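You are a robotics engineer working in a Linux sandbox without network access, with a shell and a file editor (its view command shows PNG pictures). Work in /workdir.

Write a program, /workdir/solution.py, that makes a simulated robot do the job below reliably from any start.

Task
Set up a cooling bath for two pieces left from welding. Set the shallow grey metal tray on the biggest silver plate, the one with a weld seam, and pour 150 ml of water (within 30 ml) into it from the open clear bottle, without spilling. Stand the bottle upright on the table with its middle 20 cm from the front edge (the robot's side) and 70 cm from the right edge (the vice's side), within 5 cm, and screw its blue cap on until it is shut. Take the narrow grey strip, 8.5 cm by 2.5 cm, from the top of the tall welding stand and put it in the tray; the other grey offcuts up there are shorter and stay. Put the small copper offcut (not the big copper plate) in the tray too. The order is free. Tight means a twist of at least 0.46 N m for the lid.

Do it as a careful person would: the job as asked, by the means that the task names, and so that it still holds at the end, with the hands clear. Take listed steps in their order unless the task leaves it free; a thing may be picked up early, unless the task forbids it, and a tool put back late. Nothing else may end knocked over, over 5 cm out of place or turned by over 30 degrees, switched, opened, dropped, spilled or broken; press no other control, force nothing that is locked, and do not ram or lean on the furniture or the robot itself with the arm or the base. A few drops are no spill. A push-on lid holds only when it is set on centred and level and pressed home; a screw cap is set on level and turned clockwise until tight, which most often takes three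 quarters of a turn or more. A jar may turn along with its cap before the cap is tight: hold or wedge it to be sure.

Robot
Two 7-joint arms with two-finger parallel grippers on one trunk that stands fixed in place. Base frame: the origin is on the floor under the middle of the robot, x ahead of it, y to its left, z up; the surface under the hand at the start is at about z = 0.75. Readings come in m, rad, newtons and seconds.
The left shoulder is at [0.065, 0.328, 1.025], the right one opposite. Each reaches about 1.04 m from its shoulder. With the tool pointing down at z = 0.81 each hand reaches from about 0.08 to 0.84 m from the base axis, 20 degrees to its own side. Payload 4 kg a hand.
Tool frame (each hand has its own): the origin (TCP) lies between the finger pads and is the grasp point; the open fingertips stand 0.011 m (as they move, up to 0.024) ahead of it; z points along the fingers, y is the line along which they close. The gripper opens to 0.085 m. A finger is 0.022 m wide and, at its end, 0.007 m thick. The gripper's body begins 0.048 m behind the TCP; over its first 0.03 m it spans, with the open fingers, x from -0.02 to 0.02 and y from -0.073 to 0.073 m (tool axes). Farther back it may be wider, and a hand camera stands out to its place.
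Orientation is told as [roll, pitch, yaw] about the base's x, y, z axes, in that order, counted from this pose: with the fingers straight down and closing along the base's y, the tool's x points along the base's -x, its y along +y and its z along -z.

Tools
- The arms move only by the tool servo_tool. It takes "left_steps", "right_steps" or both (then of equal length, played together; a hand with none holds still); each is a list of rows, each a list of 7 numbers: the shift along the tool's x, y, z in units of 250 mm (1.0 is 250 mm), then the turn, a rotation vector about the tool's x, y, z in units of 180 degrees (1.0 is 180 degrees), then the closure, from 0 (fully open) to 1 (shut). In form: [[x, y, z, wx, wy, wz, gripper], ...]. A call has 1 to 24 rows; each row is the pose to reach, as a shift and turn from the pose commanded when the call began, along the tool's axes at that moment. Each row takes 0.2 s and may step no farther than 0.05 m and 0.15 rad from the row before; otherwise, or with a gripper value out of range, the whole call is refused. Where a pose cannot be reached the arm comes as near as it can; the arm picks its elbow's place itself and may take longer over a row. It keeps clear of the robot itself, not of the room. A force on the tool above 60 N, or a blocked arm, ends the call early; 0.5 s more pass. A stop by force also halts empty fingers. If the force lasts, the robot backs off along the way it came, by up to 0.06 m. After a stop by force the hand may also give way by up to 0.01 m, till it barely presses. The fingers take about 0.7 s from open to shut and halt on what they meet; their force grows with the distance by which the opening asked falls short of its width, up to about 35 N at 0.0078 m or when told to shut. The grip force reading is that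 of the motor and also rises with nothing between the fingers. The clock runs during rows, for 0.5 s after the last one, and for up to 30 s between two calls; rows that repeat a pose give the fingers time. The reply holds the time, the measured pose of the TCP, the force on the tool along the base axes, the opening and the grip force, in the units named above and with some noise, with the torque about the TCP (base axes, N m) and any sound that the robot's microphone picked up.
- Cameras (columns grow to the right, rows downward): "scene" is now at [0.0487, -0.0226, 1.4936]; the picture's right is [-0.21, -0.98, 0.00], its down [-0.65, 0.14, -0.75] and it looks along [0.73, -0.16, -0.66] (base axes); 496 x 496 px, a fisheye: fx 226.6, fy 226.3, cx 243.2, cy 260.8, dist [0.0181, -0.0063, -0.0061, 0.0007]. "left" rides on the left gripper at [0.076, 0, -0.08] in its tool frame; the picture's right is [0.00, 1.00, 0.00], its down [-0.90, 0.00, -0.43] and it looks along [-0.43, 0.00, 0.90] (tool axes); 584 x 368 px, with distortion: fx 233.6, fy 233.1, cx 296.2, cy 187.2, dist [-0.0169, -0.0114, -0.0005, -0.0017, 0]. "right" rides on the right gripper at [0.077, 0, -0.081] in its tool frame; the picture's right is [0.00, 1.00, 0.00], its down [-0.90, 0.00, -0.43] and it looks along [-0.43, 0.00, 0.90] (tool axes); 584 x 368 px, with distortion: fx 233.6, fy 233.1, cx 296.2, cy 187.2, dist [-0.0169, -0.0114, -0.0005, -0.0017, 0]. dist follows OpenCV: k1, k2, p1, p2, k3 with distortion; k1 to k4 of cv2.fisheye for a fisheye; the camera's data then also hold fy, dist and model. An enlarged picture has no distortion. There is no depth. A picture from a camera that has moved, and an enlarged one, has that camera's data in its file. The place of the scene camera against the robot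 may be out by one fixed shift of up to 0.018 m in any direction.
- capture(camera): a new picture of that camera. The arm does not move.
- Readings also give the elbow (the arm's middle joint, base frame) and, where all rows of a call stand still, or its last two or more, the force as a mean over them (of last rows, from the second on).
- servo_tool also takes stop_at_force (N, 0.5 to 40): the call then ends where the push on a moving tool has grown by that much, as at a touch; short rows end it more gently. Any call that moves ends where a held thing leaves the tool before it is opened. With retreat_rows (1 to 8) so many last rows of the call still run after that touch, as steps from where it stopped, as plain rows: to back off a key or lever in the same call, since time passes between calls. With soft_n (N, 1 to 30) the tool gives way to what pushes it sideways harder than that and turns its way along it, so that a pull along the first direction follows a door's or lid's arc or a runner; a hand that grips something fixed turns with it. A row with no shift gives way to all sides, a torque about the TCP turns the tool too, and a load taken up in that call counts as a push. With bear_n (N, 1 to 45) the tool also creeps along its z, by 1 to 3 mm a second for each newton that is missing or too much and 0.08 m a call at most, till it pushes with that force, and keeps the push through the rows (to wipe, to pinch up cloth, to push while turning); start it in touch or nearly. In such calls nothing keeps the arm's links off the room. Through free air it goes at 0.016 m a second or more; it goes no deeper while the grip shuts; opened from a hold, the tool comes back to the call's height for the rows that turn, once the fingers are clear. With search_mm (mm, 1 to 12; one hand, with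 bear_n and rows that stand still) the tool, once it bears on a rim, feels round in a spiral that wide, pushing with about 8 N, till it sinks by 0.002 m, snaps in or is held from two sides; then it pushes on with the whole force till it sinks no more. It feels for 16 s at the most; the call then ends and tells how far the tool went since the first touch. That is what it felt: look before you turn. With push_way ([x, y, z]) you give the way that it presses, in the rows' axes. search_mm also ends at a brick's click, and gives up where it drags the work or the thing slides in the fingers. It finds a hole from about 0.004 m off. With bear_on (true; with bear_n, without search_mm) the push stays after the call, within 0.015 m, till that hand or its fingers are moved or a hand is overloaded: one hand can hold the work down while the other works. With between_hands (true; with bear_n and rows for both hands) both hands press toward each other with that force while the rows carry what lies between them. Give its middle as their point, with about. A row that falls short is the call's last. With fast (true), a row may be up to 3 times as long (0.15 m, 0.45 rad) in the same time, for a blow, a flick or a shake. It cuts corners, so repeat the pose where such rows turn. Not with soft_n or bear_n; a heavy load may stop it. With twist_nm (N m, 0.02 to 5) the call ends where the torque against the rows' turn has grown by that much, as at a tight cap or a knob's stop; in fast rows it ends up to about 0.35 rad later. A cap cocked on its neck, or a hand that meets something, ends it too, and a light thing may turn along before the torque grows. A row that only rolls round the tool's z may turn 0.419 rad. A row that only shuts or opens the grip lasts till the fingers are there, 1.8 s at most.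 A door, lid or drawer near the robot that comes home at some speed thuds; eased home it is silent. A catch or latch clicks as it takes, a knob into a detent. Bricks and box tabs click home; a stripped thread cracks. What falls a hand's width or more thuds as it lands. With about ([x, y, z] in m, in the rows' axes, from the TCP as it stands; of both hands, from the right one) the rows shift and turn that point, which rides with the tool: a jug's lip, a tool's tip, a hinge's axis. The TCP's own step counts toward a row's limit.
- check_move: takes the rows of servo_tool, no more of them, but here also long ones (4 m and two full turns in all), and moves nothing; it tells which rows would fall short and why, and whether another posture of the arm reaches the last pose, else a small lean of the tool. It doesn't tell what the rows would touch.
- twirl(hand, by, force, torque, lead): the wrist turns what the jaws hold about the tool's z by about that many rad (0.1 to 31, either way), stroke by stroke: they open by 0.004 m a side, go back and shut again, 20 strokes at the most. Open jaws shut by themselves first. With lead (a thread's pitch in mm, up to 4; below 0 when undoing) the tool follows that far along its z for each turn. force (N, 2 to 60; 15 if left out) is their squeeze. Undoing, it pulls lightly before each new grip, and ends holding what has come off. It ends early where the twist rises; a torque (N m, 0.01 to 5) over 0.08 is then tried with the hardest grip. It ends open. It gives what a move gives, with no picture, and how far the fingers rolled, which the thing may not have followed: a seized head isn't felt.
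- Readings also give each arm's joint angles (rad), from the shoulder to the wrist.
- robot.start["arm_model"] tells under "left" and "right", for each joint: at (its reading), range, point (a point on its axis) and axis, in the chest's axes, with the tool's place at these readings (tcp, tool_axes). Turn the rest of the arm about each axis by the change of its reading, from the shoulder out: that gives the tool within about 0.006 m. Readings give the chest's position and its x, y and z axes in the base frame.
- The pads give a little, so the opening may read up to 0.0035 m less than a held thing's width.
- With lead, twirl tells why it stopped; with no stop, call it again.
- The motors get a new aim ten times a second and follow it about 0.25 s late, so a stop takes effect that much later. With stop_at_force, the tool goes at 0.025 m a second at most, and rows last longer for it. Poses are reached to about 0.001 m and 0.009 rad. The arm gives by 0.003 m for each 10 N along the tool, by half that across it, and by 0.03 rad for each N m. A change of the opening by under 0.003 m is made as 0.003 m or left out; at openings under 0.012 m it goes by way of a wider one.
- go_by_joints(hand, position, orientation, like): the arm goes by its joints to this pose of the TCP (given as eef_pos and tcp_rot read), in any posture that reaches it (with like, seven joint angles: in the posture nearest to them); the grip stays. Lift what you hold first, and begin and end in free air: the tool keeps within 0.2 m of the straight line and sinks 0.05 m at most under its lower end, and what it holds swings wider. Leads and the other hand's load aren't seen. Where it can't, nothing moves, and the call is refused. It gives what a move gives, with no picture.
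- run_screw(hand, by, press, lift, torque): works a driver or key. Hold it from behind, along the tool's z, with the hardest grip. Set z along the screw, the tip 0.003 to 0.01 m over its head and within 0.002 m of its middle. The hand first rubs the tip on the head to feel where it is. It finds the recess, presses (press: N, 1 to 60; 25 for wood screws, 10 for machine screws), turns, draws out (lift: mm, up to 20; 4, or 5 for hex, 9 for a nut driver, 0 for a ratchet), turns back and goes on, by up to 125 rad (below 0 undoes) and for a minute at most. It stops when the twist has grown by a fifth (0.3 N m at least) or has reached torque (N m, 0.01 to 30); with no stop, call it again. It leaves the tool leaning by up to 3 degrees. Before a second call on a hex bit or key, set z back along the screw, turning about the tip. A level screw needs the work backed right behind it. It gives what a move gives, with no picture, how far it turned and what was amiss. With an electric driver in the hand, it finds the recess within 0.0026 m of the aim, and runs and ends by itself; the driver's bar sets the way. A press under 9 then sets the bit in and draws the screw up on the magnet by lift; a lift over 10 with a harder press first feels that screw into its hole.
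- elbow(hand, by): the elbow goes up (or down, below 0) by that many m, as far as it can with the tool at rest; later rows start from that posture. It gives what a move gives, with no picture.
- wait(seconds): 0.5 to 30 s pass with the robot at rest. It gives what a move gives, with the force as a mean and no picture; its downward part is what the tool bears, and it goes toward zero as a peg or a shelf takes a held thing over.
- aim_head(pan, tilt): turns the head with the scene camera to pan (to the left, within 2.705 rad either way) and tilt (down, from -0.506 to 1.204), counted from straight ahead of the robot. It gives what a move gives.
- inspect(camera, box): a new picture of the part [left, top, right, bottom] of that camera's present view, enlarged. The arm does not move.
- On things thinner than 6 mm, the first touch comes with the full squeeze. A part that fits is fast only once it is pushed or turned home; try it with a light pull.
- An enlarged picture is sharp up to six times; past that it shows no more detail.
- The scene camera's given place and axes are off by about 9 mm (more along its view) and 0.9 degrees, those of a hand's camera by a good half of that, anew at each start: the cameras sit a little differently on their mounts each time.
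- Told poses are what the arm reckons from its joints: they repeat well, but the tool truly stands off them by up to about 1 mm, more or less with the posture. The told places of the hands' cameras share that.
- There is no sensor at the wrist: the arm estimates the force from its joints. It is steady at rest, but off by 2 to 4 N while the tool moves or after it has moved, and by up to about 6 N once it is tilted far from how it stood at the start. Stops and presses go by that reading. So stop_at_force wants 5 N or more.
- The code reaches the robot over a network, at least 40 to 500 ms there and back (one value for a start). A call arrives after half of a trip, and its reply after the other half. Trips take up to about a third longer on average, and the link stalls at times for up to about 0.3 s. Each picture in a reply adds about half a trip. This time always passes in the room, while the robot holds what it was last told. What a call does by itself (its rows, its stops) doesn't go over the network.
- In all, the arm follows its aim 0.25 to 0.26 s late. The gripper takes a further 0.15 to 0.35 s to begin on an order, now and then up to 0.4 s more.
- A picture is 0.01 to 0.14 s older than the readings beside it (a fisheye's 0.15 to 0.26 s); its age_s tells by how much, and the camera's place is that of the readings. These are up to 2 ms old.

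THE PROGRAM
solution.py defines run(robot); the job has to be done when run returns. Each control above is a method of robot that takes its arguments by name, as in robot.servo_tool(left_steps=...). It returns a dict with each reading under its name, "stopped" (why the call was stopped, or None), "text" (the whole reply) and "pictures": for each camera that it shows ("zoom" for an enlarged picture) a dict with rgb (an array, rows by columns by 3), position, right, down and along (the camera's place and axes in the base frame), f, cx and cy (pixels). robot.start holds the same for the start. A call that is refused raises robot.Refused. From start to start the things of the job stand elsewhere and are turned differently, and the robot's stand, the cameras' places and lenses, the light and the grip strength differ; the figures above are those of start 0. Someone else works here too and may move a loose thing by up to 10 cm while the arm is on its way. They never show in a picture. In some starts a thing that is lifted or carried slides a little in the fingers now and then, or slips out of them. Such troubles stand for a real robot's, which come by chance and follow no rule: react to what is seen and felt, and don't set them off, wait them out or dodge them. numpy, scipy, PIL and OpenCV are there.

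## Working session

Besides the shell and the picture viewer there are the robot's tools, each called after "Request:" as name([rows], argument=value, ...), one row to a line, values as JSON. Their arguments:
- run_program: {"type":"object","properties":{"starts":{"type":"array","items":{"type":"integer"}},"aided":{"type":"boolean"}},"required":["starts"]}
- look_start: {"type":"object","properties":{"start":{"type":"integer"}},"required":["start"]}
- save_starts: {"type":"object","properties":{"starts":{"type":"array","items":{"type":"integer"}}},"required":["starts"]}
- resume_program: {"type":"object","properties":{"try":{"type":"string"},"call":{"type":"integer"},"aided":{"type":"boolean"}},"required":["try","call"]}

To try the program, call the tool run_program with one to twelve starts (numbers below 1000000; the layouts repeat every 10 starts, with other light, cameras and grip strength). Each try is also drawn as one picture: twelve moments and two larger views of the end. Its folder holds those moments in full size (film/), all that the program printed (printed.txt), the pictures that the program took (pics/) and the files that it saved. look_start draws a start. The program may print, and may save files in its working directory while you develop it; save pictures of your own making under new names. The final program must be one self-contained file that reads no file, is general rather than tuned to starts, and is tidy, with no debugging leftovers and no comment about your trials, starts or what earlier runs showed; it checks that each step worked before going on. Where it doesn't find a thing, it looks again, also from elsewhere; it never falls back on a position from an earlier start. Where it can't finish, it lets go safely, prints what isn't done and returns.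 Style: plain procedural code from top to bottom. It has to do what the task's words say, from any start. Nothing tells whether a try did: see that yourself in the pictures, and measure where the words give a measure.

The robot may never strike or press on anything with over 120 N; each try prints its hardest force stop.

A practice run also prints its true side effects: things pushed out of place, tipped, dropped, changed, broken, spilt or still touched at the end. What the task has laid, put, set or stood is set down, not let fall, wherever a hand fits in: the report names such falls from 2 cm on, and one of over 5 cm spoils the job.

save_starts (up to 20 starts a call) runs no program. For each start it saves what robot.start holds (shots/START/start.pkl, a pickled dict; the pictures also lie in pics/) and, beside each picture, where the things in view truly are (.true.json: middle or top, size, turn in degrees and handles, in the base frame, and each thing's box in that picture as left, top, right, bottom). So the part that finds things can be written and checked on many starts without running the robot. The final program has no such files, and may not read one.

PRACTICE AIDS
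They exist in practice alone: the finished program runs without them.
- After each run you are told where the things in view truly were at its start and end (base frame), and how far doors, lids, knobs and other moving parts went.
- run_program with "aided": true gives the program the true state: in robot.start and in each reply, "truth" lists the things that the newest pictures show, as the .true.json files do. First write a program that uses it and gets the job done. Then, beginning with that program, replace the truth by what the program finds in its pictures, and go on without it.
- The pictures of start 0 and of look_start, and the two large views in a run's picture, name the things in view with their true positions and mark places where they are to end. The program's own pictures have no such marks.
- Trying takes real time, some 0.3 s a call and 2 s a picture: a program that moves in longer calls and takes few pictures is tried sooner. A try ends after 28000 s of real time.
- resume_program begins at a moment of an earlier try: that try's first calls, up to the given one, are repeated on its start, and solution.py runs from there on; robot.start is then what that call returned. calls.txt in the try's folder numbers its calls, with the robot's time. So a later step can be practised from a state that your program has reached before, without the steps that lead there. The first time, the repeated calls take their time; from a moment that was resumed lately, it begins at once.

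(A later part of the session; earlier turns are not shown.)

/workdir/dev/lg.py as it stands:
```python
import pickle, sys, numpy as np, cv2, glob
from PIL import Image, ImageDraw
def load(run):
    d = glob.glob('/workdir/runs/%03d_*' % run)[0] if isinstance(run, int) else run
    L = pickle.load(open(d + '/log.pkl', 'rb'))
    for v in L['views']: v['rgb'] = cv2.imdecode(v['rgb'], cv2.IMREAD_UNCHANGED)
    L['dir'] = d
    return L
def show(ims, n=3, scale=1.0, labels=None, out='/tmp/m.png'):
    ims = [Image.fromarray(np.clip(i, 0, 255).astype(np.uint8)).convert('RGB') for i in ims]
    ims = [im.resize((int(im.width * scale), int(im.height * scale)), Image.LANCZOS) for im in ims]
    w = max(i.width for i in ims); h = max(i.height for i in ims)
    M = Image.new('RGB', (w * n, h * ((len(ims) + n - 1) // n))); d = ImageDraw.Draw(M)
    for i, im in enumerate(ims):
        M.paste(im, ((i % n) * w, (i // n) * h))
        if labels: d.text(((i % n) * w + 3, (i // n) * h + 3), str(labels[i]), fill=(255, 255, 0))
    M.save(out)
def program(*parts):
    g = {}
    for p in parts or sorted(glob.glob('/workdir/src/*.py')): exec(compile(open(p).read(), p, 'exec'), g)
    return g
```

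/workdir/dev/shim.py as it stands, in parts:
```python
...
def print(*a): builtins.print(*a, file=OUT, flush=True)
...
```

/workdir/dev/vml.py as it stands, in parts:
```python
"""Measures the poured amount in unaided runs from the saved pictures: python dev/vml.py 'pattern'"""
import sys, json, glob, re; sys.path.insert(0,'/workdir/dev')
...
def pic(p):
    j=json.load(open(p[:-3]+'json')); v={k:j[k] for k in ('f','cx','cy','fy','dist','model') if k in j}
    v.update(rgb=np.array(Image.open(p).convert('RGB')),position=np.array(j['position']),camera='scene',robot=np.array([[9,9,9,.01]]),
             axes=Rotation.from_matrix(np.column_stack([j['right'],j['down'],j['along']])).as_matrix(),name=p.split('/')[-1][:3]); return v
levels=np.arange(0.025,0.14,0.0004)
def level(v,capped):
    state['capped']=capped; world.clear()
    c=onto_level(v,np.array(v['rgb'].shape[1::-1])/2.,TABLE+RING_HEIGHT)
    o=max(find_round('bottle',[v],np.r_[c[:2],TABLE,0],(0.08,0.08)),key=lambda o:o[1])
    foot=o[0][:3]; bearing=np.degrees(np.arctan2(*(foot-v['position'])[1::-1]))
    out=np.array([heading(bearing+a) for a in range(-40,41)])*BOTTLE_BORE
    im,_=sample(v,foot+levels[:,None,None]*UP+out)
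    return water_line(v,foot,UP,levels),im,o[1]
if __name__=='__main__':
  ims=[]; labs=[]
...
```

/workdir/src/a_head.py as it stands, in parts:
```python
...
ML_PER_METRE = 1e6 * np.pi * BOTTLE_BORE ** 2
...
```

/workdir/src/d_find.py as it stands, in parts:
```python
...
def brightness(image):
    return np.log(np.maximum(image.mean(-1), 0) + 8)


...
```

View /tmp/m.png

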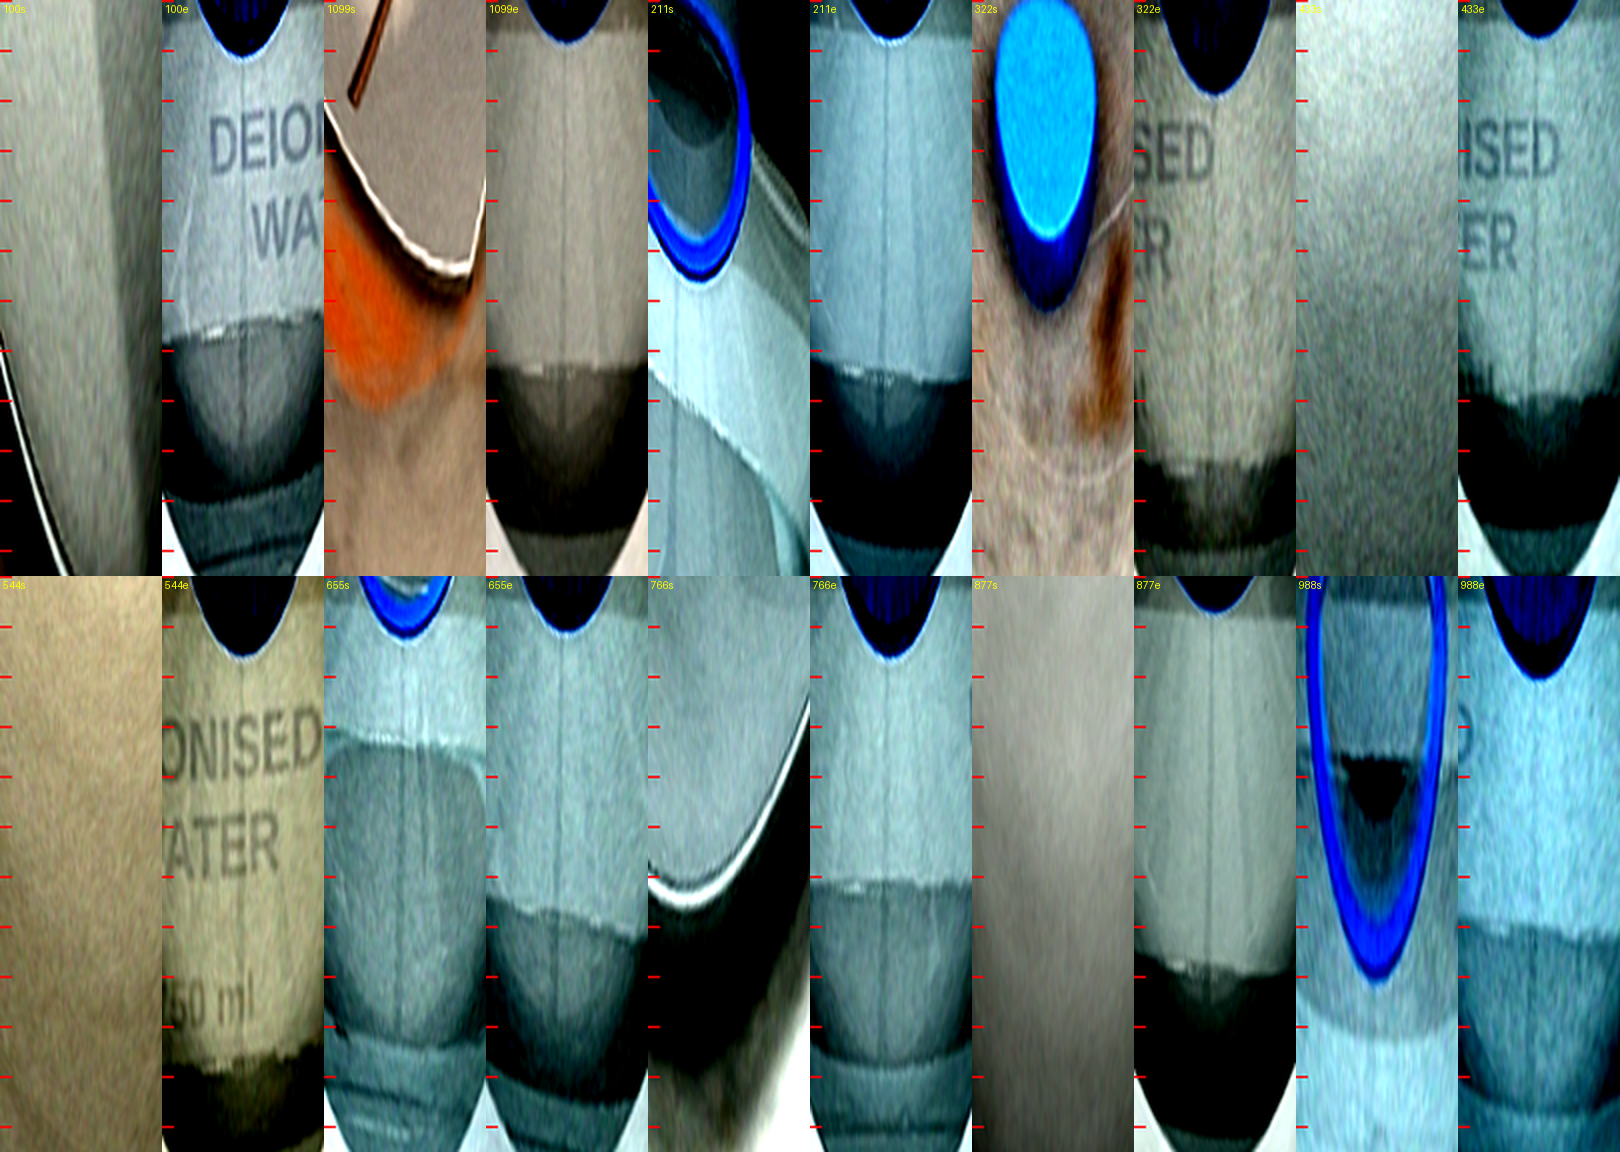

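```bash
cd /workdir; export OMP_NUM_THREADS=1; python - <<'EOF'
s=open('dev/vml.py').read()
s=s[:s.index("if __name__")]+'''def edge(im,lo,hi):
    """Height of the strongest bright-above, dark-below step between lo and hi, allowing a slant."""
    d=ndimage.gaussian_filter(brightness(im),(2,2),order=(1,0))*np.sign(hi-lo); r,c=np.indices(d.shape)
    s=np.max([np.percentile(ndimage.map_coordinates(d,[r+k*(c-40),c],order=1),40,axis=1) for k in np.linspace(-.3,.3,25)],0)
    s[(levels<min(lo,hi))|(levels>max(lo,hi))]=-9; return levels[s.argmax()]*1000
if __name__=='__main__':
  ims=[]; labs=[]
  for d in sorted(glob.glob('/workdir/runs/'+sys.argv[1])):
    zs=[pic(p) for p in sorted(glob.glob(d+'/pics/*_zoom.png'))]
    first=min(i for i,v in enumerate(zs) if v['position'][2]<1.0 and v['axes'][2,2]>-.7 and v['position'][2]>.9)
    ishead=lambda v:v['position'][2]>1.44 and abs(v['position'][1])<.05
    before=[]
    for v in filter(ishead,zs[2:first]):
        r,im,fit=level(v,False)
        if fit>.4: before.append((v['f']*fit,v['name'],im,edge(im,.06,.125)))
    r,ime,fit=level(list(filter(ishead,zs))[-1],True); end=edge(ime,.035,.1)
    start=np.median([b[3] for b in before]); best=min(before,key=lambda b:abs(b[3]-start))
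    print(d.split('/')[-1],'before',[round(b[3],1) for b in before],'end %.1f'%end,'ml %.0f'%((start-end)*ML_PER_METRE/1000),flush=True)
    for im,l,t in ((best[2],best[3],'s'),(ime,end,'e')):
        im=np.clip((im-np.median(im))*3+128,0,255); im[np.abs(levels*1000-l)<.21,:10]=(255,0,0)
        ims.append(im[::-1]); labs.append(d.split('start')[-1]+t)
  show(ims,10,1.6,labs)
'''
open('dev/vml.py','w').write(s)
EOF
python dev/vml.py '025*'
```

```text
025_start100 before [np.float64(105.4), np.float64(105.8), np.float64(105.0), np.float64(105.4), np.float64(105.4), np.float64(105.4), np.float64(105.8), np.float64(105.4), np.float64(105.4), np.float64(105.4), np.float64(105.4), np.float64(105.4), np.float64(105.4), np.float64(102.2)] end 75.4 ml 143
025_start1099 before [np.float64(96.2), np.float64(96.6), np.float64(96.2), np.float64(95.8), np.float64(96.6), np.float64(96.6), np.float64(96.2), np.float64(96.2), np.float64(96.2), np.float64(96.2), np.float64(92.2)] end 66.6 ml 141
025_start211 before [np.float64(98.6), np.float64(98.6), np.float64(74.2), np.float64(98.6), np.float64(98.6), np.float64(98.6), np.float64(98.6), np.float64(98.6), np.float64(98.6), np.float64(98.2), np.float64(98.6), np.float64(95.0)] end 65.4 ml 159
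025_start322 before [np.float64(79.4), np.float64(79.8), np.float64(79.8), np.float64(79.8), np.float64(79.0), np.float64(79.0), np.float64(79.8), np.float64(77.0), np.float64(79.8), np.float64(79.0), np.float64(79.8)] end 47.8 ml 153
025_start433 before [np.float64(89.4), np.float64(89.8), np.float64(89.4), np.float64(90.2), np.float64(90.6), np.float64(89.8), np.float64(90.6), np.float64(90.6), np.float64(91.4), np.float64(90.6), np.float64(90.6), np.float64(89.4), np.float64(83.8)] end 60.2 ml 143
025_start544 before [np.float64(77.4), np.float64(76.6), np.float64(77.4), np.float64(113.8), np.float64(77.8), np.float64(77.8), np.float64(76.6), np.float64(78.6), np.float64(77.4), np.float64(77.4), np.float64(76.6)] end 43.8 ml 161
025_start655 before [np.float64(106.2), np.float64(105.8), np.float64(105.8), np.float64(106.2), np.float64(106.6), np.float64(105.8), np.float64(105.8), np.float64(105.8), np.float64(106.2), np.float64(105.8), np.float64(103.8)] end 72.2 ml 161
025_start766 before [np.float64(106.2), np.float64(106.2), np.float64(106.2), np.float64(106.2), np.float64(106.2), np.float64(107.0), np.float64(106.6), np.float64(107.0), np.float64(106.6), np.float64(106.2), np.float64(106.2), np.float64(106.2), np.float64(104.6)] end 78.6 ml 132
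025_start877 before [np.float64(91.0), np.float64(91.4), np.float64(91.4), np.float64(91.4), np.float64(91.8), np.float64(92.2), np.float64(92.2), np.float64(92.6), np.float64(92.2), np.float64(91.4), np.float64(91.4), np.float64(91.4), np.float64(88.2)] end 61.8 ml 141
025_start988 before [np.float64(103.0), np.float64(103.0), np.float64(103.4), np.float64(103.8), np.float64(103.0), np.float64(104.2), np.float64(103.4), np.float64(103.8), np.float64(102.6), np.float64(103.4), np.float64(103.0), np.float64(103.8), np.float64(103.0)] end 69.8 ml 161
```

View /tmp/m.png

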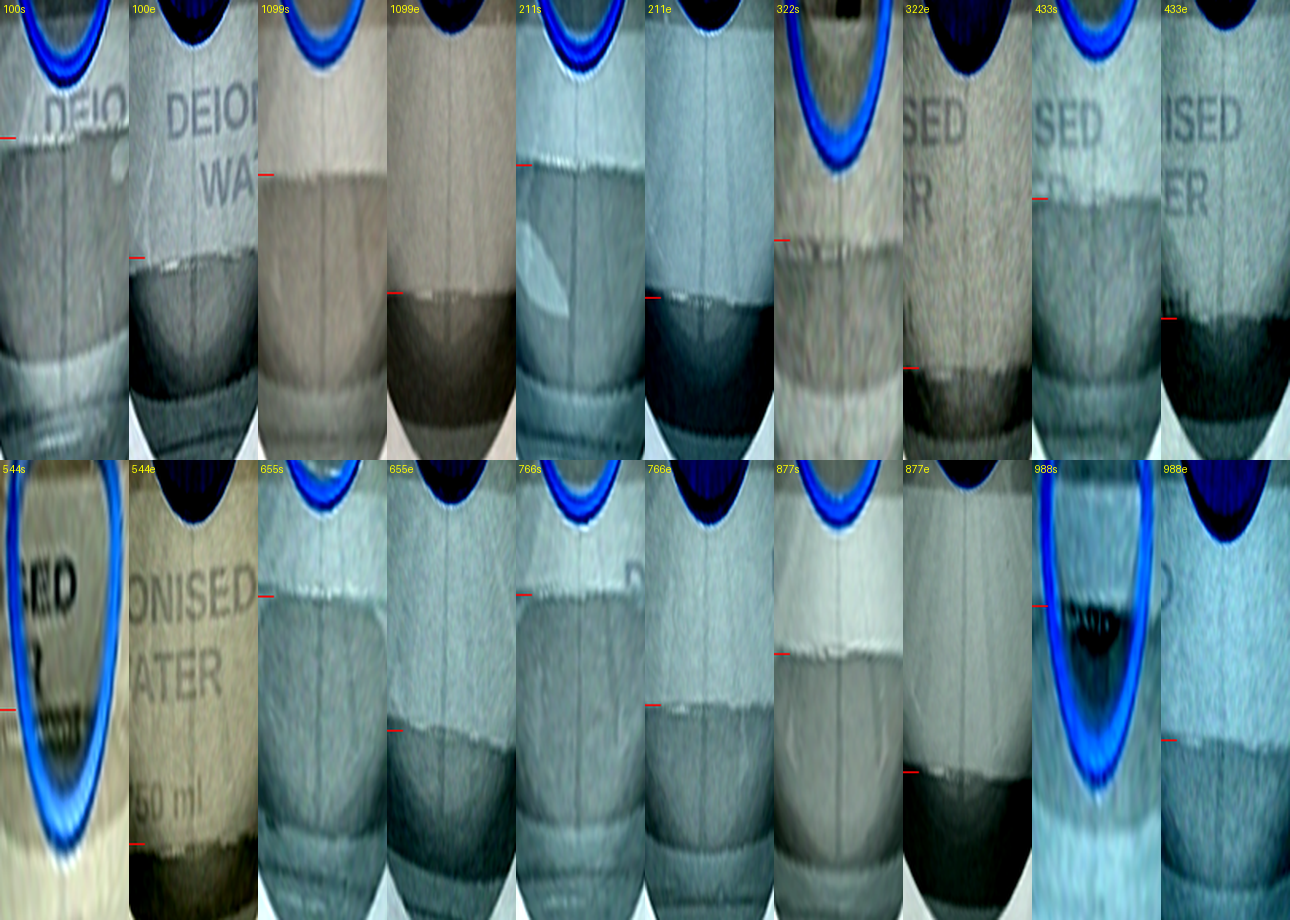

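```bash
cd /workdir; ls runs/025_start988/pics/*.png | tail -12 | xargs -n1 basename | tr '\n' ' '; python - <<'EOF'
import sys,glob; sys.path.insert(0,'/workdir/dev')
from lg import *
ps=sorted(glob.glob('/workdir/runs/025_start988/pics/*.png'))[-8:-1]
show([np.array(Image.open(p).convert('RGB')) for p in ps],4,0.6,[p.split('/')[-1] for p in ps])
EOF
```

```text
246_left.png 247_zoom.png 251_left.png 252_zoom.png 254_zoom.png 256_left.png 260_zoom.png 265_zoom.png 268_zoom.png 271_right.png 272_zoom.png 296_zoom.png 
```

View /tmp/m.png

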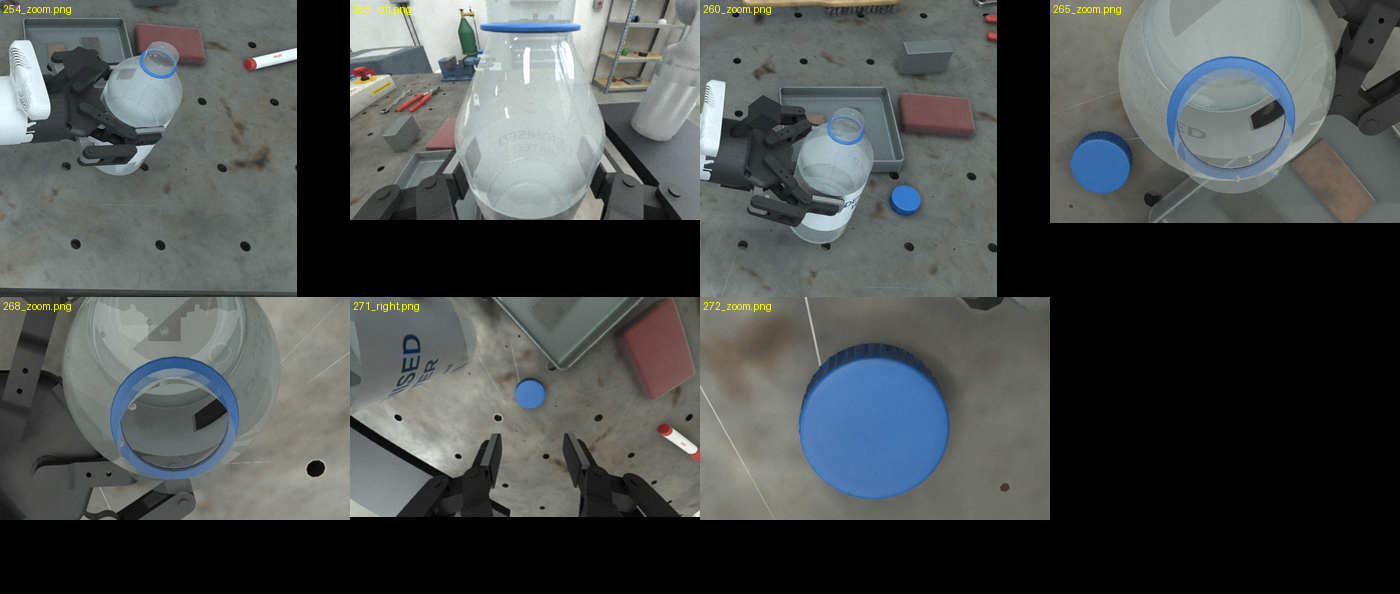

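Request:
run_program(starts=[2001,2112,2223,2334,2445,2556,2667,2778,2889,2990,31415,27183])

```text
start 2001: the program ran to its end; ended at 516 s after 214 calls; force stops 0; side effects: none; picture: runs/026_start2001/film.png
truly, at the start (base frame, m): sample tray middle [0.331, 0.083, 0.765], turned 64.0 degrees; welded sample plate middle [0.695, -0.24, 0.753], turned 89.0 degrees; water bottle middle [0.39, -0.207, 0.859], turned -127.0 degrees; welding table middle [0.997, -0.126, 0.375], turned -90.0 degrees; run-off strip middle [0.672, 0.297, 1.161], turned -90.0 degrees; copper offcut middle [0.282, -0.067, 0.752], turned -12.0 degrees; stainless shim middle [0.667, 0.375, 1.161], turned -76.0 degrees; air valve middle [0.49, 0.441, 0.814], turned to 0.0 degrees (shut 0.0, open 90.0); jig lever middle [0.38, 0.551, 0.819], turned to 0.0 degrees (shut 0.0, open 90.0); lid middle [0.47, -0.32, 0.758], turned -90.0 degrees; steel offcut middle [0.765, 0.307, 1.162], turned -86.0 degrees; scouring pad middle [0.61, -0.39, 0.761]
truly, at the end (base frame, m): sample tray middle [0.695, -0.239, 0.771], turned 89.0 degrees; welded sample plate middle [0.695, -0.24, 0.753], turned 89.0 degrees; water bottle middle [0.451, -0.195, 0.859], turned -127.0 degrees; welding table middle [0.997, -0.126, 0.375], turned -90.0 degrees; stainless shim middle [0.667, 0.375, 1.161], turned -76.0 degrees; lid middle [0.451, -0.195, 0.963], turned 51.0 degrees; air valve middle [0.49, 0.441, 0.814], turned to 0.0 degrees (shut 0.0, open 90.0); jig lever middle [0.38, 0.551, 0.819], turned to 0.0 degrees (shut 0.0, open 90.0); marker pen middle [0.59, -0.57, 0.759], turned -75.0 degrees; steel offcut middle [0.765, 0.307, 1.162], turned -86.0 degrees;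 scouring pad middle [0.61, -0.39, 0.761]
truly, parts that move: air valve turns from 0 (shut) to 90 (open) degrees: 0 at the start, 0 to 0 on the way, 0 at the end; jig lever turns from 0 (shut) to 90 (open) degrees: 0 at the start, 0 to 0 on the way, 0 at the end; vice screw handle turns from 0 (shut) to 2448 (open) degrees: 0 at the start, 0 to 0 on the way, 0 at the end; vice jaw slides from 0 (shut) to 34 (open) mm: 0 at the start, 0 to 0 on the way, 0 at the end

start 2112: the program ran to its end; ended at 763 s after 363 calls; force stops 0; side effects: none; picture: runs/026_start2112/film.png
truly, at the start (base frame, m): sample tray middle [0.373, 0.271, 0.765], turned 2.0 degrees; welded sample plate middle [0.564, -0.179, 0.753], turned -3.0 degrees; water bottle middle [0.344, 0.033, 0.859], turned 4.0 degrees; welding table middle [0.947, -0.076, 0.375], turned -90.0 degrees; run-off strip middle [0.622, 0.347, 1.161], turned -90.0 degrees; copper offcut middle [0.319, -0.071, 0.752], turned -34.0 degrees; stainless shim middle [0.617, 0.425, 1.161], turned -76.0 degrees; steel offcut middle [0.715, 0.357, 1.162], turned -86.0 degrees; air valve middle [0.44, 0.491, 0.814], turned to 0.0 degrees (shut 0.0, open 90.0); lid middle [0.42, -0.27, 0.758], turned -90.0 degrees; steel offcut middle [0.775, 0.364, 1.161], turned -88.0 degrees; jig lever middle [0.33, 0.601, 0.819], turned to 0.0 degrees (shut 0.0, open 90.0); scouring pad middle [0.56, -0.34, 0.761]; marker pen middle [0.54, -0.52, 0.759], turned -75.0 degrees
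truly, at the end (base frame, m): sample tray middle [0.566, -0.179, 0.771], turned -3.0 degrees; welded sample plate middle [0.564, -0.179, 0.753], turned -3.0 degrees; water bottle middle [0.399, -0.149, 0.859], turned 10.0 degrees; welding table middle [0.947, -0.076, 0.375], turned -90.0 degrees; run-off strip middle [0.621, 0.298, 0.751], turned -174.0 degrees; stainless shim middle [0.617, 0.425, 1.161], turned -76.0 degrees; air valve middle [0.44, 0.491, 0.814], turned to 0.0 degrees (shut 0.0, open 90.0); steel offcut middle [0.715, 0.357, 1.162], turned -86.0 degrees; lid middle [0.399, -0.149, 0.963], turned -55.0 degrees; marker pen middle [0.54, -0.52, 0.759], turned -75.0 degrees; jig lever middle [0.33, 0.601, 0.819], turned to 0.0 degrees (shut 0.0, open 90.0); scouring pad middle [0.56, -0.34, 0.761]; steel offcut middle [0.775, 0.364, 1.161], turned -88.0 degrees; vice screw handle middle [0.534, -0.779, 0.816], turned to 0.0 degrees (shut 0.0, open 2448.0); vice jaw middle [0.603, -0.76, 0.822], slid to 0.0 (shut 0.0, open 0.034)
truly, parts that move: air valve turns from 0 (shut) to 90 (open) degrees: 0 at the start, 0 to 0 on the way, 0 at the end; jig lever turns from 0 (shut) to 90 (open) degrees: 0 at the start, 0 to 0 on the way, 0 at the end; vice screw handle turns from 0 (shut) to 2448 (open) degrees: 0 at the start, 0 to 0 on the way, 0 at the end; vice jaw slides from 0 (shut) to 34 (open) mm: 0 at the start, 0 to 0 on the way, 0 at the end
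Not done: putting the strip in the tray (the left hand has no free way with the strip).

start 2223: the program ran to its end; ended at 509 s after 238 calls; force stops 0; side effects: none; picture: runs/026_start2223/film.png
truly, at the start (base frame, m): sample tray middle [0.284, 0.214, 0.765], turned -165.0 degrees; welded sample plate middle [0.649, -0.229, 0.753], turned 155.0 degrees; water bottle middle [0.408, -0.153, 0.859], turned 16.0 degrees; welding table middle [0.947, -0.176, 0.375], turned -90.0 degrees; run-off strip middle [0.622, 0.247, 1.161], turned -90.0 degrees; copper offcut middle [0.428, 0.072, 0.752], turned 59.0 degrees; stainless shim middle [0.617, 0.325, 1.161], turned -76.0 degrees; air valve middle [0.44, 0.391, 0.814], turned to 0.0 degrees (shut 0.0, open 90.0); steel offcut middle [0.715, 0.257, 1.162], turned -86.0 degrees; jig lever middle [0.33, 0.501, 0.819], turned to 0.0 degrees (shut 0.0, open 90.0); lid middle [0.42, -0.37, 0.758], turned -90.0 degrees; steel offcut middle [0.775, 0.264, 1.161], turned -88.0 degrees; scouring pad middle [0.56, -0.44, 0.761]
truly, at the end (base frame, m): sample tray middle [0.65, -0.229, 0.771], turned 154.0 degrees; welded sample plate middle [0.649, -0.229, 0.753], turned 155.0 degrees; water bottle middle [0.401, -0.252, 0.859], turned 11.0 degrees; welding table middle [0.947, -0.176, 0.375], turned -90.0 degrees; stainless shim middle [0.617, 0.325, 1.161], turned -76.0 degrees; lid middle [0.401, -0.252, 0.963], turned 50.0 degrees; air valve middle [0.44, 0.391, 0.814], turned to 0.0 degrees (shut 0.0, open 90.0); jig lever middle [0.33, 0.501, 0.819], turned to 0.0 degrees (shut 0.0, open 90.0); steel offcut middle [0.715, 0.257, 1.162], turned -86.0 degrees; scouring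 pad middle [0.56, -0.44, 0.761]; marker pen middle [0.54, -0.62, 0.759], turned -75.0 degrees; steel block middle [0.66, -0.44, 0.775], turned -85.0 degrees; steel offcut middle [0.775, 0.264, 1.161], turned -88.0 degrees
truly, parts that move: air valve turns from 0 (shut) to 90 (open) degrees: 0 at the start, 0 to 0 on the way, 0 at the end; jig lever turns from 0 (shut) to 90 (open) degrees: 0 at the start, 0 to 0 on the way, 0 at the end; vice screw handle turns from 0 (shut) to 2448 (open) degrees: 0 at the start, 0 to 0 on the way, 0 at the end; vice jaw slides from 0 (shut) to 34 (open) mm: 0 at the start, 0 to 0 on the way, 0 at the end

start 2334: the program ran to its end; ended at 556 s after 291 calls; force stops 0; side effects: none; picture: runs/026_start2334/film.png
truly, at the start (base frame, m): sample tray middle [0.271, 0.131, 0.765], turned 52.0 degrees; welded sample plate middle [0.673, -0.181, 0.753], turned 100.0 degrees; water bottle middle [0.243, -0.073, 0.859], turned 21.0 degrees; welding table middle [0.947, -0.126, 0.375], turned -90.0 degrees; run-off strip middle [0.622, 0.297, 1.161], turned -90.0 degrees; copper offcut middle [0.357, -0.322, 0.752], turned 9.0 degrees; stainless shim middle [0.617, 0.375, 1.161], turned -76.0 degrees; air valve middle [0.44, 0.441, 0.814], turned to 0.0 degrees (shut 0.0, open 90.0); steel offcut middle [0.715, 0.307, 1.162], turned -86.0 degrees; lid middle [0.42, -0.32, 0.758], turned -90.0 degrees; jig lever middle [0.33, 0.551, 0.819], turned to 0.0 degrees (shut 0.0, open 90.0); steel offcut middle [0.775, 0.314, 1.161], turned -88.0 degrees; scouring pad middle [0.56, -0.39, 0.761]
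truly, at the end (base frame, m): sample tray middle [0.673, -0.18, 0.771], turned 100.0 degrees; welded sample plate middle [0.673, -0.181, 0.753], turned 100.0 degrees; water bottle middle [0.404, -0.202, 0.859], turned 39.0 degrees; welding table middle [0.947, -0.126, 0.375], turned -90.0 degrees; stainless shim middle [0.617, 0.375, 1.161], turned -76.0 degrees; lid middle [0.404, -0.202, 0.964], turned 54.0 degrees; air valve middle [0.44, 0.441, 0.814], turned to 0.0 degrees (shut 0.0, open 90.0); jig lever middle [0.33, 0.551, 0.819], turned to 0.0 degrees (shut 0.0, open 90.0); steel offcut middle [0.715, 0.307, 1.162], turned -86.0 degrees; marker pen middle [0.54, -0.57, 0.759], turned -75.0 degrees; scouring pad middle [0.56, -0.39, 0.761]; steel offcut middle [0.775, 0.314, 1.161], turned -88.0 degrees; steel block middle [0.66, -0.39, 0.775], turned -85.0 degrees
truly, parts that move: air valve turns from 0 (shut) to 90 (open) degrees: 0 at the start, 0 to 0 on the way, 0 at the end; jig lever turns from 0 (shut) to 90 (open) degrees: 0 at the start, 0 to 0 on the way, 0 at the end; vice screw handle turns from 0 (shut) to 2448 (open) degrees: 0 at the start, 0 to 0 on the way, 0 at the end; vice jaw slides from 0 (shut) to 34 (open) mm: 0 at the start, 0 to 0 on the way, 0 at the end; locating dowel slides from 0 (shut) to 12 (open) mm: 0 at the start, 0 to 0 on the way, 0 at the end

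start 2445: the program ran to its end; ended at 523 s after 234 calls; force stops 0; side effects: none; picture: runs/026_start2445/film.png
truly, at the start (base frame, m): sample tray middle [0.287, 0.083, 0.765], turned 152.0 degrees; welded sample plate middle [0.652, -0.192, 0.753], turned 84.0 degrees; water bottle middle [0.459, -0.098, 0.859], turned -99.0 degrees; welding table middle [0.947, -0.176, 0.375], turned -90.0 degrees; run-off strip middle [0.622, 0.247, 1.161], turned -90.0 degrees; copper offcut middle [0.231, -0.152, 0.752], turned 24.0 degrees; stainless shim middle [0.617, 0.325, 1.161], turned -76.0 degrees; air valve middle [0.44, 0.391, 0.814], turned to 0.0 degrees (shut 0.0, open 90.0); steel offcut middle [0.715, 0.257, 1.162], turned -86.0 degrees; jig lever middle [0.33, 0.501, 0.819], turned to 0.0 degrees (shut 0.0, open 90.0); lid middle [0.42, -0.37, 0.758], turned -90.0 degrees; steel offcut middle [0.775, 0.264, 1.161], turned -88.0 degrees; scouring pad middle [0.56, -0.44, 0.761]
truly, at the end (base frame, m): sample tray middle [0.651, -0.194, 0.771], turned 84.0 degrees; welded sample plate middle [0.652, -0.192, 0.753], turned 84.0 degrees; water bottle middle [0.4, -0.249, 0.859], turned -120.0 degrees; welding table middle [0.947, -0.176, 0.375], turned -90.0 degrees; stainless shim middle [0.617, 0.325, 1.161], turned -76.0 degrees; lid middle [0.4, -0.249, 0.963], turned 51.0 degrees; air valve middle [0.44, 0.391, 0.814], turned to 0.0 degrees (shut 0.0, open 90.0); jig lever middle [0.33, 0.501, 0.819], turned to 0.0 degrees (shut 0.0, open 90.0); steel offcut middle [0.715, 0.257, 1.162], turned -86.0 degrees; scouring pad middle [0.56, -0.44, 0.761]; marker pen middle [0.54, -0.62, 0.759], turned -75.0 degrees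; steel block middle [0.66, -0.44, 0.775], turned -85.0 degrees; steel offcut middle [0.775, 0.264, 1.161], turned -88.0 degrees
truly, parts that move: air valve turns from 0 (shut) to 90 (open) degrees: 0 at the start, 0 to 0 on the way, 0 at the end; jig lever turns from 0 (shut) to 90 (open) degrees: 0 at the start, 0 to 0 on the way, 0 at the end; vice screw handle turns from 0 (shut) to 2448 (open) degrees: 0 at the start, 0 to 0 on the way, 0 at the end; vice jaw slides from 0 (shut) to 34 (open) mm: 0 at the start, 0 to 0 on the way, 0 at the end

start 2556: the program ran to its end; ended at 452 s after 217 calls; force stops 0; side effects: none; picture: runs/026_start2556/film.png
truly, at the start (base frame, m): sample tray middle [0.425, 0.283, 0.765], turned 17.0 degrees; welded sample plate middle [0.651, -0.136, 0.753], turned 83.0 degrees; water bottle middle [0.452, -0.023, 0.859], turned 168.0 degrees; welding table middle [0.947, -0.076, 0.375], turned -90.0 degrees; run-off strip middle [0.622, 0.347, 1.161], turned -90.0 degrees; copper offcut middle [0.263, -0.108, 0.752], turned -178.0 degrees; stainless shim middle [0.617, 0.425, 1.161], turned -76.0 degrees; steel offcut middle [0.715, 0.357, 1.162], turned -86.0 degrees; air valve middle [0.44, 0.491, 0.814], turned to 0.0 degrees (shut 0.0, open 90.0); lid middle [0.42, -0.27, 0.758], turned -90.0 degrees; steel offcut middle [0.775, 0.364, 1.161], turned -88.0 degrees; jig lever middle [0.33, 0.601, 0.819], turned to 0.0 degrees (shut 0.0, open 90.0); scouring pad middle [0.56, -0.34, 0.761]; marker pen middle [0.54, -0.52, 0.759], turned -75.0 degrees
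truly, at the end (base frame, m): sample tray middle [0.651, -0.133, 0.771], turned -97.0 degrees; welded sample plate middle [0.651, -0.136, 0.753], turned 83.0 degrees; water bottle middle [0.399, -0.152, 0.859], turned 160.0 degrees; welding table middle [0.947, -0.076, 0.375], turned -90.0 degrees; stainless shim middle [0.617, 0.425, 1.161], turned -76.0 degrees; air valve middle [0.44, 0.491, 0.814], turned to 0.0 degrees (shut 0.0, open 90.0); steel offcut middle [0.715, 0.357, 1.162], turned -86.0 degrees; lid middle [0.399, -0.152, 0.963], turned -55.0 degrees; marker pen middle [0.54, -0.52, 0.759], turned -75.0 degrees; jig lever middle [0.33, 0.601, 0.819], turned to 0.0 degrees (shut 0.0, open 90.0); scouring pad middle [0.56, -0.34, 0.761]; steel offcut middle [0.775, 0.364, 1.161], turned -88.0 degrees; vice screw handle middle [0.534, -0.779, 0.816], turned to 0.0 degrees (shut 0.0, open 2448.0); vice jaw middle [0.603, -0.76, 0.822], slid to 0.0 (shut 0.0, open 0.034)
truly, parts that move: air valve turns from 0 (shut) to 90 (open) degrees: 0 at the start, 0 to 0 on the way, 0 at the end; jig lever turns from 0 (shut) to 90 (open) degrees: 0 at the start, 0 to 0 on the way, 0 at the end; vice screw handle turns from 0 (shut) to 2448 (open) degrees: 0 at the start, 0 to 0 on the way, 0 at the end; vice jaw slides from 0 (shut) to 34 (open) mm: 0 at the start, 0 to 0 on the way, 0 at the end

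start 2667: the program ran to its end; ended at 487 s after 238 calls; force stops 0; side effects: none; picture: runs/026_start2667/film.png
truly, at the start (base frame, m): sample tray middle [0.39, 0.253, 0.765], turned -31.0 degrees; welded sample plate middle [0.609, -0.144, 0.753], turned 29.0 degrees; water bottle middle [0.442, -0.023, 0.859], turned -8.0 degrees; welding table middle [0.997, -0.126, 0.375], turned -90.0 degrees; run-off strip middle [0.672, 0.297, 1.161], turned -90.0 degrees; copper offcut middle [0.276, -0.237, 0.752], turned -54.0 degrees; stainless shim middle [0.667, 0.375, 1.161], turned -76.0 degrees; air valve middle [0.49, 0.441, 0.814], turned to 0.0 degrees (shut 0.0, open 90.0); jig lever middle [0.38, 0.551, 0.819], turned to 0.0 degrees (shut 0.0, open 90.0); lid middle [0.47, -0.32, 0.758], turned -90.0 degrees; steel offcut middle [0.765, 0.307, 1.162], turned -86.0 degrees; scouring pad middle [0.61, -0.39, 0.761]
truly, at the end (base frame, m): sample tray middle [0.609, -0.143, 0.771], turned 29.0 degrees; welded sample plate middle [0.609, -0.144, 0.753], turned 29.0 degrees; water bottle middle [0.451, -0.205, 0.859], turned 1.0 degrees; welding table middle [0.997, -0.126, 0.375], turned -90.0 degrees; stainless shim middle [0.667, 0.375, 1.161], turned -76.0 degrees; lid middle [0.451, -0.205, 0.964], turned 57.0 degrees; air valve middle [0.49, 0.441, 0.814], turned to 0.0 degrees (shut 0.0, open 90.0); jig lever middle [0.38, 0.551, 0.819], turned to 0.0 degrees (shut 0.0, open 90.0); marker pen middle [0.59, -0.57, 0.759], turned -75.0 degrees; steel offcut middle [0.765, 0.307, 1.162], turned -86.0 degrees; scouring pad middle [0.61, -0.39, 0.761]
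truly, parts that move: air valve turns from 0 (shut) to 90 (open) degrees: 0 at the start, 0 to 0 on the way, 0 at the end; jig lever turns from 0 (shut) to 90 (open) degrees: 0 at the start, 0 to 0 on the way, 0 at the end; vice screw handle turns from 0 (shut) to 2448 (open) degrees: 0 at the start, 0 to 0 on the way, 0 at the end; vice jaw slides from 0 (shut) to 34 (open) mm: 0 at the start, 0 to 0 on the way, 0 at the end

start 2778: the program ran to its end; ended at 551 s after 224 calls; force stops 0; side effects: none; picture: runs/026_start2778/film.png
truly, at the start (base frame, m): sample tray middle [0.316, 0.179, 0.765], turned 126.0 degrees; welded sample plate middle [0.529, -0.193, 0.753], turned -89.0 degrees; water bottle middle [0.265, -0.069, 0.859], turned -24.0 degrees; welding table middle [0.947, -0.076, 0.375], turned -90.0 degrees; run-off strip middle [0.622, 0.347, 1.161], turned -90.0 degrees; copper offcut middle [0.227, -0.166, 0.752], turned -142.0 degrees; stainless shim middle [0.617, 0.425, 1.161], turned -76.0 degrees; steel offcut middle [0.715, 0.357, 1.162], turned -86.0 degrees; air valve middle [0.44, 0.491, 0.814], turned to 0.0 degrees (shut 0.0, open 90.0); lid middle [0.42, -0.27, 0.758], turned -90.0 degrees; steel offcut middle [0.775, 0.364, 1.161], turned -88.0 degrees; jig lever middle [0.33, 0.601, 0.819], turned to 0.0 degrees (shut 0.0, open 90.0); scouring pad middle [0.56, -0.34, 0.761]; marker pen middle [0.54, -0.52, 0.759], turned -75.0 degrees
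truly, at the end (base frame, m): sample tray middle [0.529, -0.193, 0.771], turned 91.0 degrees; welded sample plate middle [0.529, -0.193, 0.753], turned -89.0 degrees; water bottle middle [0.4, -0.151, 0.859], turned -14.0 degrees; welding table middle [0.947, -0.076, 0.375], turned -90.0 degrees; stainless shim middle [0.617, 0.425, 1.161], turned -76.0 degrees; air valve middle [0.44, 0.491, 0.814], turned to 0.0 degrees (shut 0.0, open 90.0); steel offcut middle [0.715, 0.357, 1.162], turned -86.0 degrees; lid middle [0.4, -0.151, 0.963], turned -55.0 degrees; marker pen middle [0.54, -0.52, 0.759], turned -75.0 degrees; jig lever middle [0.33, 0.601, 0.819], turned to 0.0 degrees (shut 0.0, open 90.0); scouring pad middle [0.56, -0.34, 0.761]; steel offcut middle [0.775, 0.364, 1.161], turned -88.0 degrees; vice screw handle middle [0.534, -0.779, 0.816], turned to 0.0 degrees (shut 0.0, open 2448.0); vice jaw middle [0.603, -0.76, 0.822], slid to 0.0 (shut 0.0, open 0.034)
truly, parts that move: air valve turns from 0 (shut) to 90 (open) degrees: 0 at the start, 0 to 0 on the way, 0 at the end; jig lever turns from 0 (shut) to 90 (open) degrees: 0 at the start, 0 to 0 on the way, 0 at the end; vice screw handle turns from 0 (shut) to 2448 (open) degrees: 0 at the start, 0 to 0 on the way, 0 at the end; vice jaw slides from 0 (shut) to 34 (open) mm: 0 at the start, 0 to 0 on the way, 0 at the end

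start 2889: the program ran to its end; ended at 576 s after 232 calls; force stops 0; side effects: none; picture: runs/026_start2889/film.png
truly, at the start (base frame, m): sample tray middle [0.34, 0.175, 0.765], turned 133.0 degrees; welded sample plate middle [0.663, -0.213, 0.753], turned -173.0 degrees; water bottle middle [0.452, -0.018, 0.859], turned -56.0 degrees; welding table middle [0.997, -0.126, 0.375], turned -90.0 degrees; run-off strip middle [0.672, 0.297, 1.161], turned -90.0 degrees; copper offcut middle [0.308, -0.143, 0.752], turned -90.0 degrees; stainless shim middle [0.667, 0.375, 1.161], turned -76.0 degrees; air valve middle [0.49, 0.441, 0.814], turned to 0.0 degrees (shut 0.0, open 90.0); jig lever middle [0.38, 0.551, 0.819], turned to 0.0 degrees (shut 0.0, open 90.0); lid middle [0.47, -0.32, 0.758], turned -90.0 degrees; steel offcut middle [0.765, 0.307, 1.162], turned -86.0 degrees; scouring pad middle [0.61, -0.39, 0.761]
truly, at the end (base frame, m): sample tray middle [0.665, -0.213, 0.771], turned 8.0 degrees; welded sample plate middle [0.663, -0.213, 0.753], turned -173.0 degrees; water bottle middle [0.452, -0.2, 0.859], turned -50.0 degrees; welding table middle [0.997, -0.126, 0.375], turned -90.0 degrees; stainless shim middle [0.667, 0.375, 1.161], turned -76.0 degrees; lid middle [0.452, -0.2, 0.963], turned 51.0 degrees; air valve middle [0.49, 0.441, 0.814], turned to 0.0 degrees (shut 0.0, open 90.0); jig lever middle [0.38, 0.551, 0.819], turned to 0.0 degrees (shut 0.0, open 90.0); marker pen middle [0.59, -0.57, 0.759], turned -75.0 degrees; steel offcut middle [0.765, 0.307, 1.162], turned -86.0 degrees; scouring pad middle [0.61, -0.39, 0.761]
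truly, parts that move: air valve turns from 0 (shut) to 90 (open) degrees: 0 at the start, 0 to 0 on the way, 0 at the end; jig lever turns from 0 (shut) to 90 (open) degrees: 0 at the start, 0 to 0 on the way, 0 at the end; vice screw handle turns from 0 (shut) to 2448 (open) degrees: 0 at the start, 0 to 0 on the way, 0 at the end; vice jaw slides from 0 (shut) to 34 (open) mm: 0 at the start, 0 to 0 on the way, 0 at the end; locating dowel slides from 0 (shut) to 12 (open) mm: 0 at the start, 0 to 0 on the way, 0 at the end

start 2990: the program ran to its end; ended at 571 s after 241 calls; force stops 0; side effects: none; picture: runs/026_start2990/film.png
truly, at the start (base frame, m): sample tray middle [0.374, 0.015, 0.765], turned -153.0 degrees; welded sample plate middle [0.542, -0.24, 0.753], turned -111.0 degrees; water bottle middle [0.356, -0.188, 0.859], turned 102.0 degrees; welding table middle [0.947, -0.126, 0.375], turned -90.0 degrees; run-off strip middle [0.622, 0.297, 1.161], turned -90.0 degrees; copper offcut middle [0.233, -0.048, 0.752], turned -21.0 degrees; stainless shim middle [0.617, 0.375, 1.161], turned -76.0 degrees; air valve middle [0.44, 0.441, 0.814], turned to 0.0 degrees (shut 0.0, open 90.0); steel offcut middle [0.715, 0.307, 1.162], turned -86.0 degrees; lid middle [0.42, -0.32, 0.758], turned -90.0 degrees; jig lever middle [0.33, 0.551, 0.819], turned to 0.0 degrees (shut 0.0, open 90.0); steel offcut middle [0.775, 0.314, 1.161], turned -88.0 degrees; scouring pad middle [0.56, -0.39, 0.761]
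truly, at the end (base frame, m): sample tray middle [0.542, -0.239, 0.771], turned -111.0 degrees; welded sample plate middle [0.542, -0.24, 0.753], turned -111.0 degrees; water bottle middle [0.399, -0.2, 0.859], turned 100.0 degrees; welding table middle [0.947, -0.126, 0.375], turned -90.0 degrees; stainless shim middle [0.617, 0.375, 1.161], turned -76.0 degrees; lid middle [0.399, -0.2, 0.964], turned -51.0 degrees; air valve middle [0.44, 0.441, 0.814], turned to 0.0 degrees (shut 0.0, open 90.0); jig lever middle [0.33, 0.551, 0.819], turned to 0.0 degrees (shut 0.0, open 90.0); steel offcut middle [0.715, 0.307, 1.162], turned -86.0 degrees; marker pen middle [0.54, -0.57, 0.759], turned -75.0 degrees; scouring pad middle [0.56, -0.39, 0.761]; steel offcut middle [0.775, 0.314, 1.161], turned -88.0 degrees; steel block middle [0.66, -0.39, 0.775], turned -85.0 degrees
truly, parts that move: air valve turns from 0 (shut) to 90 (open) degrees: 0 at the start, 0 to 0 on the way, 0 at the end; jig lever turns from 0 (shut) to 90 (open) degrees: 0 at the start, 0 to 0 on the way, 0 at the end; vice screw handle turns from 0 (shut) to 2448 (open) degrees: 0 at the start, 0 to 0 on the way, 0 at the end; vice jaw slides from 0 (shut) to 34 (open) mm: 0 at the start, 0 to 0 on the way, 0 at the end

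start 31415: the program ran to its end; ended at 478 s after 211 calls; force stops 0; side effects: none; picture: runs/026_start31415/film.png
truly, at the start (base frame, m): sample tray middle [0.287, 0.083, 0.765], turned 152.0 degrees; welded sample plate middle [0.652, -0.192, 0.753], turned 84.0 degrees; water bottle middle [0.459, -0.098, 0.859], turned -99.0 degrees; welding table middle [0.947, -0.176, 0.375], turned -90.0 degrees; run-off strip middle [0.622, 0.247, 1.161], turned -90.0 degrees; copper offcut middle [0.231, -0.152, 0.752], turned 24.0 degrees; stainless shim middle [0.617, 0.325, 1.161], turned -76.0 degrees; air valve middle [0.44, 0.391, 0.814], turned to 0.0 degrees (shut 0.0, open 90.0); steel offcut middle [0.715, 0.257, 1.162], turned -86.0 degrees; jig lever middle [0.33, 0.501, 0.819], turned to 0.0 degrees (shut 0.0, open 90.0); lid middle [0.42, -0.37, 0.758], turned -90.0 degrees; steel offcut middle [0.775, 0.264, 1.161], turned -88.0 degrees; scouring pad middle [0.56, -0.44, 0.761]
truly, at the end (base frame, m): sample tray middle [0.652, -0.191, 0.771], turned 84.0 degrees; welded sample plate middle [0.652, -0.192, 0.753], turned 84.0 degrees; water bottle middle [0.401, -0.249, 0.859], turned -118.0 degrees; welding table middle [0.947, -0.176, 0.375], turned -90.0 degrees; stainless shim middle [0.617, 0.325, 1.161], turned -76.0 degrees; lid middle [0.401, -0.249, 0.964], turned 55.0 degrees; air valve middle [0.44, 0.391, 0.814], turned to 0.0 degrees (shut 0.0, open 90.0); jig lever middle [0.33, 0.501, 0.819], turned to 0.0 degrees (shut 0.0, open 90.0); steel offcut middle [0.715, 0.257, 1.162], turned -86.0 degrees; scouring pad middle [0.56, -0.44, 0.761]; marker pen middle [0.54, -0.62, 0.759], turned -75.0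 degrees; steel block middle [0.66, -0.44, 0.775], turned -85.0 degrees; steel offcut middle [0.775, 0.264, 1.161], turned -88.0 degrees
truly, parts that move: air valve turns from 0 (shut) to 90 (open) degrees: 0 at the start, 0 to 0 on the way, 0 at the end; jig lever turns from 0 (shut) to 90 (open) degrees: 0 at the start, 0 to 0 on the way, 0 at the end; vice screw handle turns from 0 (shut) to 2448 (open) degrees: 0 at the start, 0 to 0 on the way, 0 at the end; vice jaw slides from 0 (shut) to 34 (open) mm: 0 at the start, 0 to 0 on the way, 0 at the end

start 27183: the program ran to its end; ended at 466 s after 234 calls; force stops 0; side effects: none; picture: runs/026_start27183/film.png
truly, at the start (base frame, m): sample tray middle [0.284, 0.214, 0.765], turned -165.0 degrees; welded sample plate middle [0.649, -0.229, 0.753], turned 155.0 degrees; water bottle middle [0.408, -0.153, 0.859], turned 16.0 degrees; welding table middle [0.947, -0.176, 0.375], turned -90.0 degrees; run-off strip middle [0.622, 0.247, 1.161], turned -90.0 degrees; copper offcut middle [0.428, 0.072, 0.752], turned 59.0 degrees; stainless shim middle [0.617, 0.325, 1.161], turned -76.0 degrees; air valve middle [0.44, 0.391, 0.814], turned to 0.0 degrees (shut 0.0, open 90.0); steel offcut middle [0.715, 0.257, 1.162], turned -86.0 degrees; jig lever middle [0.33, 0.501, 0.819], turned to 0.0 degrees (shut 0.0, open 90.0); lid middle [0.42, -0.37, 0.758], turned -90.0 degrees; steel offcut middle [0.775, 0.264, 1.161], turned -88.0 degrees; scouring pad middle [0.56, -0.44, 0.761]
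truly, at the end (base frame, m): sample tray middle [0.65, -0.23, 0.771], turned 155.0 degrees; welded sample plate middle [0.649, -0.229, 0.753], turned 155.0 degrees; water bottle middle [0.397, -0.249, 0.859], turned 10.0 degrees; welding table middle [0.947, -0.176, 0.375], turned -90.0 degrees; stainless shim middle [0.617, 0.325, 1.161], turned -76.0 degrees; lid middle [0.397, -0.249, 0.964], turned 54.0 degrees; air valve middle [0.44, 0.391, 0.814], turned to 0.0 degrees (shut 0.0, open 90.0); jig lever middle [0.33, 0.501, 0.819], turned to 0.0 degrees (shut 0.0, open 90.0); steel offcut middle [0.715, 0.257, 1.162], turned -86.0 degrees; scouring pad middle [0.56, -0.44, 0.761]; marker pen middle [0.54, -0.62, 0.759], turned -75.0 degrees; steel block middle [0.66, -0.44, 0.775], turned -85.0 degrees; steel offcut middle [0.775, 0.264, 1.161], turned -88.0 degrees
truly, parts that move: air valve turns from 0 (shut) to 90 (open) degrees: 0 at the start, 0 to 0 on the way, 0 at the end; jig lever turns from 0 (shut) to 90 (open) degrees: 0 at the start, 0 to 0 on the way, 0 at the end; vice screw handle turns from 0 (shut) to 2448 (open) degrees: 0 at the start, 0 to 0 on the way, 0 at the end; vice jaw slides from 0 (shut) to 34 (open) mm: 0 at the start, 0 to 0 on the way, 0 at the end
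```

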